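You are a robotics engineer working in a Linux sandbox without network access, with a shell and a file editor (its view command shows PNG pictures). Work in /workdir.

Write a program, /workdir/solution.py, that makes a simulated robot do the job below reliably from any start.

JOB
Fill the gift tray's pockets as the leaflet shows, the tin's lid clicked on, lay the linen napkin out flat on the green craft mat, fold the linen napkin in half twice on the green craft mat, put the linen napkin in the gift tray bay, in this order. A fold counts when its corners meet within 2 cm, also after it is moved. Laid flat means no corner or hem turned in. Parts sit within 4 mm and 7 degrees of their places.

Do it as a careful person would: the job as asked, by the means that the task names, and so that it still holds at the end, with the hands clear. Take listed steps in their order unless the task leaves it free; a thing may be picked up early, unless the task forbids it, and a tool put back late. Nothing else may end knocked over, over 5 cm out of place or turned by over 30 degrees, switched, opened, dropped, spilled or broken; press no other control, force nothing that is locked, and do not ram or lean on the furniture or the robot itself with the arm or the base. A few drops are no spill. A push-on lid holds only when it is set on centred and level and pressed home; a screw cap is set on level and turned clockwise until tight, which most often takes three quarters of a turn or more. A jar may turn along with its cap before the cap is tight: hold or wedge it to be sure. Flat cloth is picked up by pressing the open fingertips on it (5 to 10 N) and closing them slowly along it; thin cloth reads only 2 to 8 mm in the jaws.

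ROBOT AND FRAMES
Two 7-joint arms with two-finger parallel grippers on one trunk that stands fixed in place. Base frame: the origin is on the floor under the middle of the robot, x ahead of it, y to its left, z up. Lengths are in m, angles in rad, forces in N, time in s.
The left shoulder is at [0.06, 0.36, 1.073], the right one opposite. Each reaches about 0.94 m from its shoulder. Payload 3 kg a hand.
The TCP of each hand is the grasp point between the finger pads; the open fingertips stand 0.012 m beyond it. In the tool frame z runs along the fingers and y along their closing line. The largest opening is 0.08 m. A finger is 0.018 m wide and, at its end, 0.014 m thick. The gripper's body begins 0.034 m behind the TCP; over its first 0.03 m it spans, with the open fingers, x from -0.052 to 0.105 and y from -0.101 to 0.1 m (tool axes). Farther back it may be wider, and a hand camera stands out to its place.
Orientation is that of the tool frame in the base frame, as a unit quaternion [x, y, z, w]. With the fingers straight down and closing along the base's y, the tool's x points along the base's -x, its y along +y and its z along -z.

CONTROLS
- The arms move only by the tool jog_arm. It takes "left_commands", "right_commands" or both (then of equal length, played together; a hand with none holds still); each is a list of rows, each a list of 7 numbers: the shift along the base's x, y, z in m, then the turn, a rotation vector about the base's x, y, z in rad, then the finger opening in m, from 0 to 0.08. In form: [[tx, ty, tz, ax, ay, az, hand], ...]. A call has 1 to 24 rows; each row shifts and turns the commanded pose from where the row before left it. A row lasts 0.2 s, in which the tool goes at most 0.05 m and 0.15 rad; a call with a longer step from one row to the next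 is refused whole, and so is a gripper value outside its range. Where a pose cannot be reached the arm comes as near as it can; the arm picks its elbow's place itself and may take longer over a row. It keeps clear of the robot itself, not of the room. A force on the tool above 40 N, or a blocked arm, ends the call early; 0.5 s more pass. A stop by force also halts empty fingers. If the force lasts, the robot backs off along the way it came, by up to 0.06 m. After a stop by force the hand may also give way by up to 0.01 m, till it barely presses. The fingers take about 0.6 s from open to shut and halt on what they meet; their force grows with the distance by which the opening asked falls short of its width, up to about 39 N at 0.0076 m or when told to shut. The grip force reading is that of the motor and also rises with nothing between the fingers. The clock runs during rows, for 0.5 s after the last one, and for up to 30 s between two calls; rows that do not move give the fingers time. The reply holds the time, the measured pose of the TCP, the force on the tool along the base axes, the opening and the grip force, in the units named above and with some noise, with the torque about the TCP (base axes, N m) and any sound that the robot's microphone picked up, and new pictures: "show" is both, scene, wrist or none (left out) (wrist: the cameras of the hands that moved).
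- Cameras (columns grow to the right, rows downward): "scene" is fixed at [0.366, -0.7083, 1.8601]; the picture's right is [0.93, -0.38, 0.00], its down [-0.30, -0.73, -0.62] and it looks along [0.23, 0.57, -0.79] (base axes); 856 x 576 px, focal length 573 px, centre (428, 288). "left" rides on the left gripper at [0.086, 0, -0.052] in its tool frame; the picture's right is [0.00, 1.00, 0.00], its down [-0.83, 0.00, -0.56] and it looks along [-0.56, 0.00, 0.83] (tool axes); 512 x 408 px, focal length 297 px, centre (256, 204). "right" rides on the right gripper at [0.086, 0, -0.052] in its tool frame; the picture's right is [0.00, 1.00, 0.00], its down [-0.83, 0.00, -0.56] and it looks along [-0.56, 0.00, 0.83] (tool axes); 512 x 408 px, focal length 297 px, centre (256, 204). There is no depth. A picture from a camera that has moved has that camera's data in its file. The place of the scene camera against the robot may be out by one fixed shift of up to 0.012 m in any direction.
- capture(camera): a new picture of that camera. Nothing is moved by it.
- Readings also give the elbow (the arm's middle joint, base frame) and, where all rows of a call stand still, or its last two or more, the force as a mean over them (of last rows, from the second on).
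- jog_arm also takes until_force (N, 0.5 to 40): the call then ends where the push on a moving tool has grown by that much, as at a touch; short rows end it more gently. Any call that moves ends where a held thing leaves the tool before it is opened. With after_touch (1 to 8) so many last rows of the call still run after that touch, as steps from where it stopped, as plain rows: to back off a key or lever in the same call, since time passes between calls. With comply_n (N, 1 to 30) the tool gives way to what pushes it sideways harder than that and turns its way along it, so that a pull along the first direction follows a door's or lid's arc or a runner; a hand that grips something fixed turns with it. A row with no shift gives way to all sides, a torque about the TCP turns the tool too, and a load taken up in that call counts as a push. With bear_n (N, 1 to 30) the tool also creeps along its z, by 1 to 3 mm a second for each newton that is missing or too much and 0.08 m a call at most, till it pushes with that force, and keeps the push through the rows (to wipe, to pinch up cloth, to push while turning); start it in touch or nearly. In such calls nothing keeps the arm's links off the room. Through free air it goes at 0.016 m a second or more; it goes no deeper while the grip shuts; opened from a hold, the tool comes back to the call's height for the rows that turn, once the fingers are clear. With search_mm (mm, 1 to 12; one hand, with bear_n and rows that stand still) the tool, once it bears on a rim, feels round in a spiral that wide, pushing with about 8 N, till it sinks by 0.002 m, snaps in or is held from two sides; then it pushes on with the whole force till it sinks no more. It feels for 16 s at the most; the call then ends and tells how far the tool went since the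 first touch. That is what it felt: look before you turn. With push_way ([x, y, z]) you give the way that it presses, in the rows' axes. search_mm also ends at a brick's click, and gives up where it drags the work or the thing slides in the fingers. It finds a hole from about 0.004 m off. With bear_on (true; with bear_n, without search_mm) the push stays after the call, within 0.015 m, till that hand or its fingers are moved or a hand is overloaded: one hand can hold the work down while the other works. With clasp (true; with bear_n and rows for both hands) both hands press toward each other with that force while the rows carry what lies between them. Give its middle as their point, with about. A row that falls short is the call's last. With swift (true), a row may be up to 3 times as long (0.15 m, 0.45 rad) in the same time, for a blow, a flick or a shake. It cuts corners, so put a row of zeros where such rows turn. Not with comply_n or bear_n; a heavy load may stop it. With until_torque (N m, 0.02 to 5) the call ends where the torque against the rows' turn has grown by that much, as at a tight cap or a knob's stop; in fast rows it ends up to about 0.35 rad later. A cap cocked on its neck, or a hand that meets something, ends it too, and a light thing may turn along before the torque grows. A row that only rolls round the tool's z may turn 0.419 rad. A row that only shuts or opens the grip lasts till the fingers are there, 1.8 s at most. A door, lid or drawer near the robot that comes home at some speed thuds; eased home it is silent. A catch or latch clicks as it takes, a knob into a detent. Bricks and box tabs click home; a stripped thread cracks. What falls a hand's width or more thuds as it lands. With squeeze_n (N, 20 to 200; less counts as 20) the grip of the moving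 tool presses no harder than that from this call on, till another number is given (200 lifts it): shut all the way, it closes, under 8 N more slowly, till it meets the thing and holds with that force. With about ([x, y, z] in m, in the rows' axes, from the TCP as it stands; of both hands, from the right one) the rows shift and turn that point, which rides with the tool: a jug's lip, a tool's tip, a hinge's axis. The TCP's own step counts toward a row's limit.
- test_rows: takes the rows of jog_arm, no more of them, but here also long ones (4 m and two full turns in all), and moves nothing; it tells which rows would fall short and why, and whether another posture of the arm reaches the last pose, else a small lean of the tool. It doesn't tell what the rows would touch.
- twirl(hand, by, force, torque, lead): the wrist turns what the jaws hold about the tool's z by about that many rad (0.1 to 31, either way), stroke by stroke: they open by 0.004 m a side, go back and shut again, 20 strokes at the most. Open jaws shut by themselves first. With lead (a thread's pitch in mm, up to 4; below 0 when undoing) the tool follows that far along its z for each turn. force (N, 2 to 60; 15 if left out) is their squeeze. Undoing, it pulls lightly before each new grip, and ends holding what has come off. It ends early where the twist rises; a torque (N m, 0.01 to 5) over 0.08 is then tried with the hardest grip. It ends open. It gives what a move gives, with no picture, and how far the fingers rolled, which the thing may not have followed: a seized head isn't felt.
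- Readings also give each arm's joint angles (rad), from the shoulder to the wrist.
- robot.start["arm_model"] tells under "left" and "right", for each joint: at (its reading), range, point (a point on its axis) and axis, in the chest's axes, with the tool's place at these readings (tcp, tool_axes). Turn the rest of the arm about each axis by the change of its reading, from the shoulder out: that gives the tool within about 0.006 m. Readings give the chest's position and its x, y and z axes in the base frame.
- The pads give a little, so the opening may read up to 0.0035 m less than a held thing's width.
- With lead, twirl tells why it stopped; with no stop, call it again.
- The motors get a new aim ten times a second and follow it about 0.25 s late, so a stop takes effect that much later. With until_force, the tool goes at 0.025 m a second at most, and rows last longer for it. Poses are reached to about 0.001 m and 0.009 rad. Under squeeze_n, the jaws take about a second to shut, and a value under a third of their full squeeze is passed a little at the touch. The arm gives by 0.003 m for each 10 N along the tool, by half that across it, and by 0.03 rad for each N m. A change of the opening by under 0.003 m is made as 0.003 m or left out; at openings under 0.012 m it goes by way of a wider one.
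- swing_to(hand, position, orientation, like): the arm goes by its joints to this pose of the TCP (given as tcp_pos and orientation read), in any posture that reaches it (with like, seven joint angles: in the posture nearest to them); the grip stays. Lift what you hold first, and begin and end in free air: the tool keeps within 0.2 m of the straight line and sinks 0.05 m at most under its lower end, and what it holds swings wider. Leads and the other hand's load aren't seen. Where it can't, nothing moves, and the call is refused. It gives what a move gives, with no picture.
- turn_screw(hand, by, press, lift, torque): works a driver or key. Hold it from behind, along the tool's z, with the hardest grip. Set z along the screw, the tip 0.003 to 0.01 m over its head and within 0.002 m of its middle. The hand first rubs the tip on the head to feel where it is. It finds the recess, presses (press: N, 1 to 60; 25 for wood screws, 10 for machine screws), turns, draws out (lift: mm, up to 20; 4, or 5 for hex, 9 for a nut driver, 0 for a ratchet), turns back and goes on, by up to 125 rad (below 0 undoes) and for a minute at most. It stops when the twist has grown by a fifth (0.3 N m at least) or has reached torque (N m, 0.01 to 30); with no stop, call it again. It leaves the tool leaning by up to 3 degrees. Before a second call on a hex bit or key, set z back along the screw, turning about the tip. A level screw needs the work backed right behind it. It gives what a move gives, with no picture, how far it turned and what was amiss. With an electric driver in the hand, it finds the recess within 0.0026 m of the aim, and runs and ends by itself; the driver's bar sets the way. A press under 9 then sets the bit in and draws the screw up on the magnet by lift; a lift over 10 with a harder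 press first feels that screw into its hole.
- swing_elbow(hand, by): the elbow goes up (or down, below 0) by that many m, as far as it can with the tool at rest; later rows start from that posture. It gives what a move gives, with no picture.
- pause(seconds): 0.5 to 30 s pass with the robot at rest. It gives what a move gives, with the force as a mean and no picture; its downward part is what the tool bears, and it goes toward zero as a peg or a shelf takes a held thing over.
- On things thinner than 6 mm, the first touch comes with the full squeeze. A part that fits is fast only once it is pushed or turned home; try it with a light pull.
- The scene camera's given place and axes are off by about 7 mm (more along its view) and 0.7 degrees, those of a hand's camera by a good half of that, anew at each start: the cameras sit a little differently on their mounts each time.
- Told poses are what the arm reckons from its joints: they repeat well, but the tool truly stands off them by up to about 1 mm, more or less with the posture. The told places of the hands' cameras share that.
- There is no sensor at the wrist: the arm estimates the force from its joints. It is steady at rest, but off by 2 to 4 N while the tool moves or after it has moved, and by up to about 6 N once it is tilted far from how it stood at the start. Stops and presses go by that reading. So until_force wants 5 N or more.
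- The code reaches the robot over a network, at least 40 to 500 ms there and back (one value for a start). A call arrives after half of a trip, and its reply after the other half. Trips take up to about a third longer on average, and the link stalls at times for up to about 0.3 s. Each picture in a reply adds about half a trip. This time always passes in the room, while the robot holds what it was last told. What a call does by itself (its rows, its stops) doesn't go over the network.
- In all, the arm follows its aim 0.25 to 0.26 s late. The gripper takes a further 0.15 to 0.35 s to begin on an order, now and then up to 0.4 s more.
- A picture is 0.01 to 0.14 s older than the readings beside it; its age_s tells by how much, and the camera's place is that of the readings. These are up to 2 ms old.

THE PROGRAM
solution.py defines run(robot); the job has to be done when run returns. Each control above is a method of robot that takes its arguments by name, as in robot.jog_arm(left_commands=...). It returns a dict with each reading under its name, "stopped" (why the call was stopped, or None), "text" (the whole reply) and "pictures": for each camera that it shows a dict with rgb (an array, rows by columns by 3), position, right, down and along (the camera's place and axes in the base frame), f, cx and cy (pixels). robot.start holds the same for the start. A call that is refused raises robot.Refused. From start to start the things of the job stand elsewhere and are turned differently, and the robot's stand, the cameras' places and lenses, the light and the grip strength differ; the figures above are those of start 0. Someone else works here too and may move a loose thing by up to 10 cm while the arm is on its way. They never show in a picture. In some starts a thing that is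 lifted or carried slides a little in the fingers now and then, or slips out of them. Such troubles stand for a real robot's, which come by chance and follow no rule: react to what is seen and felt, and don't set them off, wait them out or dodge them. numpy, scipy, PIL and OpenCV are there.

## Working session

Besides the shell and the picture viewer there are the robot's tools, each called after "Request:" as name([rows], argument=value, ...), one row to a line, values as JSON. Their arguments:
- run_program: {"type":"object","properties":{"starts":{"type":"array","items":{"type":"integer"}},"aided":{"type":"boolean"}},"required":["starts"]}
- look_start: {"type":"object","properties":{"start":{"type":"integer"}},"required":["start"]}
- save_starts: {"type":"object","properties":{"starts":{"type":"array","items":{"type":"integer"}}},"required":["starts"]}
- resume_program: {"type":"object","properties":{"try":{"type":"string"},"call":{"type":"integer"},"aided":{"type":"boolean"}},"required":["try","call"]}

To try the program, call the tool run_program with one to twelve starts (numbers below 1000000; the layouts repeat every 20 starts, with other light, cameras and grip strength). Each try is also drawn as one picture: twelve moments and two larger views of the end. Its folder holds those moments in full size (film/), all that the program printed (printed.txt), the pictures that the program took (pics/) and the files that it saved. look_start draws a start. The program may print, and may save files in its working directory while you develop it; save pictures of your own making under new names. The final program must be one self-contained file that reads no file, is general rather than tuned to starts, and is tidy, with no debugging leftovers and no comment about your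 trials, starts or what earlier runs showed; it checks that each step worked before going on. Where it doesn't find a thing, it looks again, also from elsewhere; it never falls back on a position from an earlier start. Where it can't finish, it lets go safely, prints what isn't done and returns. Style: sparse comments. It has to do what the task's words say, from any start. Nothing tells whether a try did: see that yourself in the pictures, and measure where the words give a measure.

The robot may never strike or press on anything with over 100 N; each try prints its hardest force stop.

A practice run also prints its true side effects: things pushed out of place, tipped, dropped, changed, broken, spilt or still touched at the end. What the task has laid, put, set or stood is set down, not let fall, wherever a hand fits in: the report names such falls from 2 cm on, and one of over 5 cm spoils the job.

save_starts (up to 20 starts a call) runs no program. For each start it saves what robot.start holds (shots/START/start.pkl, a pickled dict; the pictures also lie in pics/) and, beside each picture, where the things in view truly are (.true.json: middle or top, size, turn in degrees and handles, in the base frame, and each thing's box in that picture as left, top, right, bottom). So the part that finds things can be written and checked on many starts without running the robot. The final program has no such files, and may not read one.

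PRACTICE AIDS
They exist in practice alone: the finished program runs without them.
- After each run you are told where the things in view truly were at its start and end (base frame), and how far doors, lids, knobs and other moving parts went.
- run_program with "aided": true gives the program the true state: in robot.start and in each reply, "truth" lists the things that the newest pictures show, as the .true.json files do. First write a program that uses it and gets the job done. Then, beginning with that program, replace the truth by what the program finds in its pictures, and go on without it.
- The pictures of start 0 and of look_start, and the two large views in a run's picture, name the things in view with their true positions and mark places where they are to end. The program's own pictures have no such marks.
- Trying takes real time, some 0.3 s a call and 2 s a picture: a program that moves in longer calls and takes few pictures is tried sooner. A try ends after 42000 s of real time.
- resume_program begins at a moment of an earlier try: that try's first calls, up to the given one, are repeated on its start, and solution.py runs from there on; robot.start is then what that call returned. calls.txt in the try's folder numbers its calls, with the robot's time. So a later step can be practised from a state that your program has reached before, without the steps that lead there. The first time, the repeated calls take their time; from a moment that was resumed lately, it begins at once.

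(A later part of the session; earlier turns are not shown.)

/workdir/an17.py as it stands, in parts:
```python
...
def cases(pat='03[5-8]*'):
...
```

View /workdir/v/a.png

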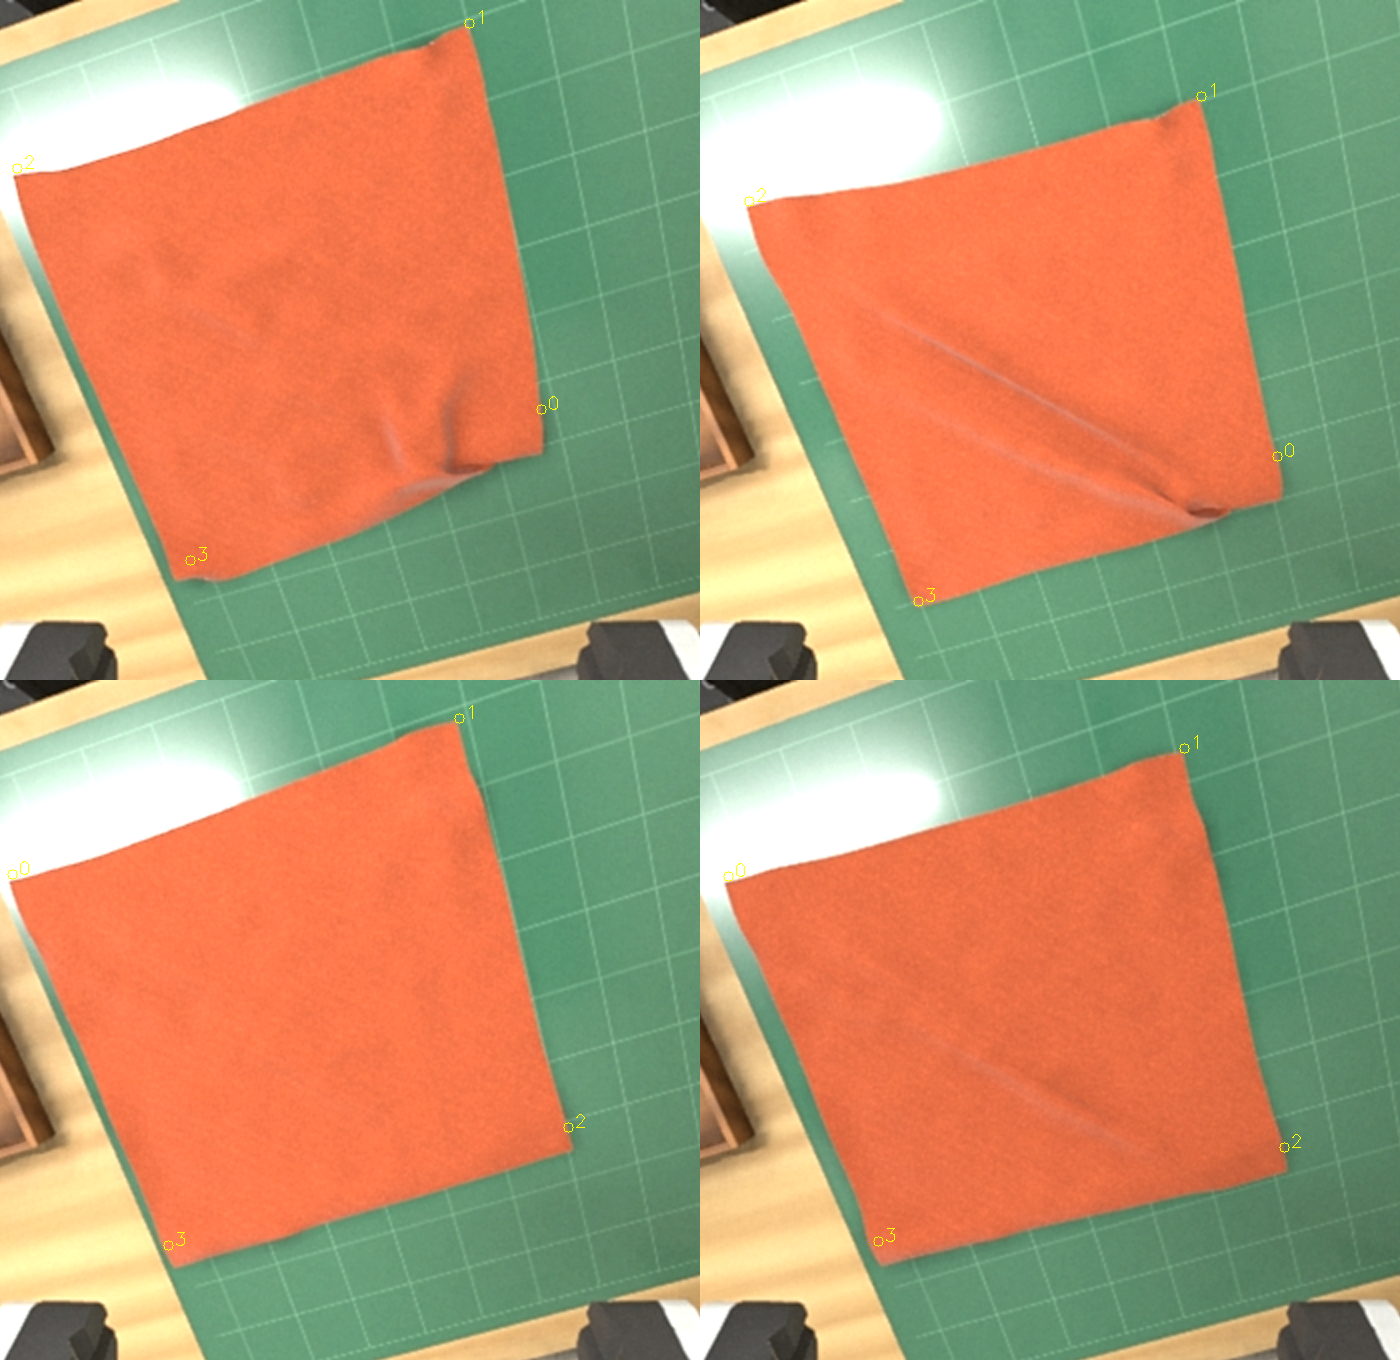

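```bash
cd /workdir; python3 - <<'E'
import re,glob
for r in sorted(glob.glob('runs/038*')):
    log=open(r+'/log.txt').read()
    for s in log.split('## B\n')[1:]:
        nxt=re.search(r'## (.*)',s); nxt=nxt[1] if nxt else ''
        s=s.split('## ')[0]
        out=[]
        for l in s.splitlines():
            m=re.match(r'CORNER yaw (\S+) B \[(.*?)\] D \[(.*?)\] (.*)',l)
            if m:
                B=eval(m[2]);D=eval(m[3]); f=re.search(r"\[(.*?)\], (-?\d+), (-?\d)",m[4])
                if not out: out.append('B%d D%d:'%(-B[2],-D[2]))
                out.append('%d'%float(m[1])+('' if not f else '(e%d)'%max(abs(x) for x in eval(f[1]))))
            if l.startswith('TAKE'): out.append('T'+l.split()[3][3:])
        print(r[14:],nxt[:3],*out)
E
```

```text
0 lay B285 D320: -65 -130 -195 5(e4) -28(e2) T02
0 lay B293 D319: -65(e20) -130 -195 5(e7) -118(e1) T023
0 tip B302 D326: -65(e14) -130(e14) -195 5(e47) 70
0 tip B307 D324: -65 -130(e1) -195(e27) 5 70
0 lay B291 D317: -65(e65) -130(e40) -199(e2) T016
1 tip B174 D317: -65(e45) -130 -195 5(e129) 70(e128)
1 lay B288 D318: -65 -130(e67) -195(e79) 5(e5) T016
1 lay B263 D315: -65(e2) -5(e1) T016
1 lay B263 D315: -65 -130 -195 5(e6) -44(e7) T016
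10 lay B294 D317: -65(e2) T023
10 lay B294 D312: -65(e44) -171(e35) -130(e4) T019
10 tip B281 D309: -65 -130(e3) -183(e76) -195(e44) 5(e61) 70
10 tip B289 D303: -65 -130(e36) -195(e24) -136(e114) 1(e65) 5(e72) 70(e76)
10 lay B281 D302: -65(e1) -112(e3) -146(e33) -130(e4) T027
11 lay B295 D320: -65(e12) T022
11 tip B-13 D278: -65 -130 -195 5 70
11 tip B-14 D278: -65 -130 -195 5 70
11  B3 D289: -65(e287) -30 -130 -195 5 70
13 lay B289 D323: -65 -130(e2) T02
13 lay B261 D299: -65(e1) -22(e29) -123(e7) -36(e1) T016
13 lay B270 D316: -65(e3) 14(e2) 42(e3) T016
13 lay B268 D316: -65(e4) T016
14 lay B295 D312: -65(e3) -96(e1) T018
14 lay B294 D322: -65(e70) -130 -195 5(e2) -56(e4) T02
14 tip B270 D319: -65(e43) -122(e59) -116(e60) -129(e57) -223 -130(e55) -223 -195
14 tip B266 D320: -65(e64) -130(e26) 86 -130(e25) -223 -195 5 70
14 lay B268 D314: -65(e4) -112(e48) -130 -195 5(e39) -84(e2) -114(e6) T -114(e1) T02
3 lay B279 D320: -65 -130(e125) -195(e131) 5(e2) T022
3 tip B301 D323: -65(e7) -130(e48) -195 5(e12) 70
3 tip B291 D325: -65(e33) -130(e25) -195 5 70
3 o0 B295 D316: -65 -130(e86) -195(e94) 5(e1) 52 70
3 lay B255 D303: -65 -130 -195 5(e20) T019
4 tip B298 D321: -65(e7) -22(e23) -130(e28) -195 5(e24) 70
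4 tip B295 D318: -65(e10) T -65(e11) T
4 lay B281 D289: -65(e76) 18 -130(e4) -43(e2) T016
4 lay B271 D322: -65(e3) 0(e9) 27(e14) T024
4 lay B269 D308: -65 -130(e3) T016
5 tip B297 D315: -65 -130(e5) -83(e9) T -83(e11) -67(e14) -80(e11) -68 -195(e34)
5 lay B279 D319: -65(e1) 18(e1) T016
5 lay B262 D312: -65(e2) -146 -130(e6) T024
5 lay B258 D312: -65(e1) T019
6 lay B274 D322: -65(e1) 4(e3) T018
6 tip B284 D320: -65(e28) T -65(e30) T
6 tip B270 D306: -65(e4) -166 -130(e7) -212 -195 5 70
6 lay B264 D316: -65(e3) -6(e1) T018
6 tip B207 D320: -65(e35) -130(e47) T -130(e50) -195 5 70
6 lay B263 D311: -65 -130(e40) T -130(e2) T023
8 lay B295 D319: -65(e81) -162(e2) T016
8 lay B266 D315: -65(e1) -130(e8) T023
8 tip B271 D312: -65(e18) -38(e41) -140 -130(e72) -195 5 70
8 tip B274 D312: -65(e22) -223 -130(e19) 86 -195 5(e57) -80(e15) -223
8  B263 D314: -65(e38) 34 -130 -195 5 70
9 tip B290 D317: -65(e63) -130(e65) -195 5(e49) 70
9 lay B294 D318: -65(e18) 18(e17) T021
9 lay B18 D280: -65(e263) T018
9 lay B295 D311: -65(e88) -130(e42) -195(e1) -223(e1) T018
```

```bash
cd /workdir; python3 - <<'E'
import re,glob
for r in sorted(glob.glob('runs/038*')):
    log=open(r+'/log.txt').read(); out=[]
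    for l in log.splitlines():
        if l.startswith('## grab'): out.append('\n  ')
        m=re.match(r'TIP (\w+) hang \[(.*?)\] (\[.*?\])?',l)
        if m: out.append(m[1][0]+'['+m[2].replace(',','')+']')
        if l.startswith('TAKE'): p=l.split(); out.append('T%s%d/%s'%(p[1][0],float(p[3])*1e4,p[4]))
        if l.startswith('## B'): out.append('B')
        m=re.match(r'SHAPE o .* open (\S+)',l)
        if m and not out[-1].startswith('='): out.append('='+m[1])
    print(r[14:],*out)
E
```

```text
0 
   l[95 162 213 290] Tr18/21 r[9 257 284 424] Tl18/19 B Tr20/19 =0.37 
   l[90 184 252 308] Tr16/24 r[6 251 265 408] Tl21/16 B Tr23/14 =0.28 
   l[137 188 231 246] Tr16/23 r[13 260 277 403] Tl20/16 B l[5 271 288 421] Tr20/23 r[11 243 258 405] Tl16/7 B l[-3 281 289 440] Tr16/24 r[-2 251 279 379] Tl18/18 B Tr16/19 =0.93
1 
   l[161 204 263 304] Tr16/25 r[18 252 276 299] Tl23/58 B l[-28 162 291 344] Tr16/23 r[10 259 295 427] Tl16/17 B Tr16/15 =0.99 
   
   l[43 184 269 292] Tr16/23 r[10 246 291 412] Tl16/15 B Tr16/13 =0.92 
   l[-27 218 278 392] Tr16/20 r[8 256 295 418] Tl16/17 B Tr16/10 =0.92
10 
   l[98 107 207 286] Tr19/25 r[3 267 283 422] Tl19/17 B Tr23/18 =0.53 
   l[103 164 254 310] Tr19/27 r[16 256 276 414] Tl19/17 B Tr19/17 =0.61 
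   l[86 123 204 300] Tr19/43 r[42 252 300 416] Tl19/19 B l[4 263 280 418] Tr19/22 r[12 253 280 416] Tl19/17 B l[-2 273 278 422] Tr19/21 r[12 268 268 391] Tl19/18 B Tr27/25 =0.49
11 
   l[103 178 205 288] Tr19/24 r[6 253 276 421] Tl19/18 B Tr22/17 =0.97 
   l[19 20 239 241] Tr22/133 r[127 136 303 313] Tl22/14 B l[-2 4 242 255] Tr22/105 r[43 85 292 297] Tl22/19 B l[-22 3 260 267] Tr22/116 r[92 141 302 310] Tl25/12 B
13 
   l[113 148 202 206] Tr16/8 r[-2 281 298 443] Tl16/16 B Tr20/16 =0.98 
   l[28 33 256 269] Tr23/68 r[85 128 287 316] Tl16/17 B Tr16/17 =0.93 
   l[-4 208 254 338] Tr16/25 r[18 242 296 408] Tl16/18 B Tr16/14 =0.33 
   l[88 153 163 241] Tr16/25 r[-4 250 295 413] Tl16/18 B Tr16/23 =0.97
14 
   l[163 202 265 304] Tr18/26 r[19 252 282 400] Tl18/14 B Tr18/14 =0.97 
   l[23 35 277 278] Tr22/48 r[113 153 312 331] Tl18/19 B Tr20/12 =1.0 
   l[26 247 313 416] Tr18/22 r[6 254 285 414] Tl18/20 B l[4 260 299 423] Tr18/20 r[10 264 300 424] Tl18/20 B l[7 260 297 420] Tr18/22 r[10 259 289 420] Tl18/20 B Tr0/23 Tr20/18 =0.98
3 
   l[79 152 202 310] Tr19/24 r[16 249 282 414] Tl19/17 B Tr22/17 =0.44 
   l[62 221 243 335] Tr19/24 r[9 269 290 423] Tl19/11 B l[-3 280 298 436] Tr19/22 r[8 268 284 414] Tl19/6 B l[2 278 302 436] Tr19/23 r[9 266 269 411] Tl19/17 B 
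   l[1 135 285 359] Tr19/26 r[16 128 250 355] Tl22/26 B Tr19/32 =0.86
4 
   l[89 151 203 271] Tr16/27 r[19 261 292 416] Tl16/12 B l[6 280 296 429] Tr16/22 r[12 265 285 422] Tl16/19 B Tr0/31 Tr0/36 l[9 273 284 419] Tr16/24 r[-2 274 277 415] Tl16/16 B Tr16/13 =0.98 
   l[25 251 288 409] Tr16/24 r[13 232 293 409] Tl16/15 B Tr23/22 =0.41 
   l[41 68 238 249] Tr23/18 r[16 220 294 386] Tl16/17 B Tr16/15 =0.73
5 
   l[120 145 203 208] Tr0/20 l[120 146 203 210] Tr16/16 r[16 286 312 445] Tl19/20 B Tr0/39 l[2 274 288 422] Tr22/24 r[17 252 265 413] Tl19/21 B Tr16/16 =0.96 
   l[23 308 311 453] Tr19/22 r[3 248 279 395] Tl19/22 B Tr23/12 
   l[-2 102 196 216] Tr0/22 l[-2 104 197 219] Tr0/35 l[-2 105 200 223] Tr19/24 r[38 280 294 411] Tl19/19 B Tr19/18 =0.49
6 
   l[111 152 166 187] Tr18/22 r[-2 255 301 418] Tl18/15 B Tr18/22 =0.46 
   l[73 85 157 215] Tr18/23 r[10 233 282 403] Tl18/13 B Tr0/14 Tr0/16 l[-2 272 298 428] Tr18/21 r[11 260 298 416] Tl18/18 B l[4 262 287 418] Tr18/22 r[10 255 291 419] Tl18/17 B Tr18/19 =0.44 
   l[1 75 184 195] Tr21/23 r[-6 41 265 292] Tl18/57 B Tr0/45 l[53 206 298 377] Tr18/24 r[12 251 279 409] Tl18/19 B Tr0/47 Tr23/22 =0.49
8 
   l[96 101 230 301] Tr20/24 r[5 269 275 421] Tl20/16 B Tr16/16 =0.97 
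   l[23 312 316 440] Tr20/20 r[6 250 272 398] Tl16/19 B Tr23/15 =0.35 
   l[86 111 117 284] Tr20/22 r[7 232 266 387] Tl16/18 B l[5 265 292 410] Tr16/22 r[7 247 287 409] Tl16/17 B l[3 261 293 415] Tr16/22 r[13 257 294 417] Tl16/19 B
9 
   l[84 187 197 304] Tr17/23 r[16 257 282 410] Tl17/22 B l[0 265 292 422] Tr16/21 r[0 277 281 428] Tl18/16 B Tr21/23 =0.97 
   l[31 35 263 268] Tr17/73 r[80 82 326 327] Tl23/28 B Tr18/16 =0.55 
   l[-6 234 237 367] Tr17/21 r[9 260 275 409] Tl17/18 B Tr18/10 =0.98
```

```bash
cd /workdir; python3 - <<'E'
from an17 import *
import collections
C=cases()
for kind in ('good','roll','twist','double'):
    out=[]
    for c in C:
        if c['kind']!=kind: continue
        r=c['P'][0]['file'].split('/pics')[0]; log=open(r+'/log.txt').read()
        W=[float(w) for w in re.findall(r'TAKE \w+ \S+ (\S+)',log)]; W=[w for w in W if w>0.001]
        WR=[float(w) for w in re.findall(r'TAKE right \S+ (\S+)',log)]; WR=[w for w in WR if w>0.001]
        st=c['lay'][0]['state']; 
        out.append('%s:%d/%d L%d'%(c['name'],c['width']*1e4,np.median(W)*1e4,st['left_grip_width']*1e4))
    print(kind,len(out),*out,sep='  ')
E
grep -E "^(1[0-9][0-9]|[6-9][0-9]) t" runs/038_start10/log.txt | head -70 | grep -oE "^[0-9]+|[LR] \[|g0[0-9.]+ [0-9.]+N" | tr '\n' ' ' | sed 's/ \[//g' | cut -c1-2500
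```

```text
good  47  035_10a:15/15 L19  035_11a:19/19 L19  035_11b:19/19 L19  035_14a:15/18 L20  035_14b:18/18 L18  035_3b:19/19 L30  035_5b:16/19 L19  035_6a:18/18 L18  035_8a:16/20 L20  035_9a:18/17 L17  036_0a:18/18 L16  036_10a:19/19 L19  036_13a:20/16 L20  036_14a:18/18 L18  036_3b:19/19 L22  036_4a:16/16 L20  036_6a:16/18 L18  036_8a:20/20 L20  036_9a:17/17 L18  037_1a:16/16 L16  037_10b:15/19 L19  037_11b:19/19 L19  037_14a:25/18 L27  037_3a:19/19 L19  037_4b:16/16 L20  037_5b:19/19 L19  037_6a:18/18 L30  037_8a:20/20 L20  037_9a:17/18 L18  037_9b:22/18 L18  038_0c:16/18 L18  038_1a:16/16 L16  038_1b:16/16 L16  038_1c:16/16 L16  038_11a:22/22 L19  038_13a:20/16 L16  038_13b:16/16 L16  038_13d:16/16 L16  038_14a:18/18 L18  038_14b:20/18 L18  038_14c:20/18 L18  038_3b:19/19 L22  038_4a:16/16 L16  038_5a:16/19 L19  038_8a:16/16 L20  038_9a:21/17 L18  038_9c:18/17 L17
roll  11  035_5a:23/19 L30  036_5a:19/19 L23  037_13b:20/16 L16  037_3b:19/19 L19  037_5a:23/19 L16  038_0a:20/18 L18  038_0b:23/18 L20  038_10a:23/19 L19  038_3a:22/19 L19  038_4b:23/16 L16  038_8b:23/16 L16
twist  12  036_11a:19/19 L19  036_3a:19/19 L22  037_0a:18/18 L35  037_10a:15/19 L23  037_11a:19/19 L19  037_4a:16/16 L16  038_10b:19/19 L19  038_13c:16/16 L16  038_4c:16/16 L16  038_5b:19/19 L16  038_6a:18/18 L18  038_6b:18/18 L18
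double  6  035_0a:21/18 L18  035_3a:22/19 L19  037_13a:23/16 L32  038_10c:27/19 L19  038_6c:23/18 L18  038_9b:18/17 L23
60 L g0.0019 23.4N 61 R g0.0802 0.0N 63 R g0.0802 0.1N 65 R g0.0802 0.1N 67 R g0.0304 0.0N 69 R g0.0023 22.7N 70 L g0.0019 23.4N 71 L g0.0019 23.1N R g0.0023 22.4N 72 L g0.0019 22.4N R g0.0023 22.6N 73 L g0.0019 23.0N R g0.0023 22.8N 74 L g0.0019 23.2N R g0.0023 23.3N 75 L g0.0019 22.9N R g0.0023 22.8N 76 L g0.0019 22.9N R g0.0023 23.5N 77 L g0.0019 23.3N R g0.0023 23.0N 78 L g0.0019 23.3N R g0.0023 23.0N 80 L g0.0019 22.6N R g0.0023 22.9N 83 L g0.0399 0.0N R g0.0403 0.1N 84 R g0.0403 0.0N 85 L g0.0798 0.0N 87 L g0.0498 0.1N 88 R g0.0502 0.0N 89 R g0.0502 0.1N 90 L g0.0498 0.1N 91 L g0.0798 0.0N 93 L g0.0597 0.0N 94 L g0.0597 0.0N 95 L g0.0019 22.9N 97 L g0.0019 23.2N 98 L g0.0019 22.9N 99 L g0.0019 23.3N 100 L g0.0019 23.0N 101 R g0.0802 0.0N 102 L g0.0019 23.0N 103 R g0.0802 0.0N 105 R g0.0802 0.1N 107 R g0.0802 0.0N 109 R g0.0749 0.1N 111 R g0.0019 22.8N 112 L g0.0019 22.9N R g0.0019 23.2N 113 L g0.0502 0.0N 114 R g0.0019 22.8N 115 L g0.0802 0.1N 117 L g0.0802 0.0N 119 L g0.0802 0.1N 121 L g0.0749 0.2N 123 L g0.0019 23.1N 124 L g0.0019 22.6N R g0.0019 22.1N 125 R g0.0498 0.0N 126 L g0.0019 22.8N 127 L g0.0019 23.1N 128 L g0.0019 22.9N 129 R g0.0798 0.0N 131 R g0.0798 0.1N 133 R g0.0798 0.0N 135 L g0.0019 22.9N 136 R g0.0798 0.0N 138 R g0.0798 0.1N 140 R g0.0798 0.0N 142 L g0.0019 22.9N 143 R g0.0798 0.1N 145 R g0.0798 0.1N 147 R g0.0798 0.0N 149 R g0.03 0.0N 151 R g0.0019 22.6N 152 L g0.0019 22.8N 153 L g0.0019 22.8N 154 L g0.0019 22.8N R g0.0019 22.2N 155 L g0.0019 22.9N R g0.0019 22.2N 156 L g0.0019 23.7N R g0.0019 22.8N 157 L g0.0019 22.9N R g0.0019 22.7N 
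```

```bash
cd /workdir; python3 - <<'E'
from an17 import *
C={c['name']:c for c in cases()}
rows=[]
for n in ['035_5a','037_13b','037_5a','035_0a','035_3a','037_13a','036_13a','037_14a','037_9b']:
    c=C[n]; ims=[cv2.imread(p['file']) for p in c['take']+[p for p in c['lay'] if p['cam']=='right'][:1]]
    ims=[cv2.convertScaleAbs(im[150:408,150:362],alpha=1.6) for im in ims]; cv2.putText(ims[0],n+' '+c['kind'],(4,16),0,0.55,(255,0,0),2); 
    while len(ims)<3: ims.append(ims[0]*0)
    rows.append(np.hstack(ims))
cv2.imwrite('v/a.png',np.vstack([np.hstack(rows[i:i+3]) for i in range(0,9,3)]))
E
```

```text
(no output)
```

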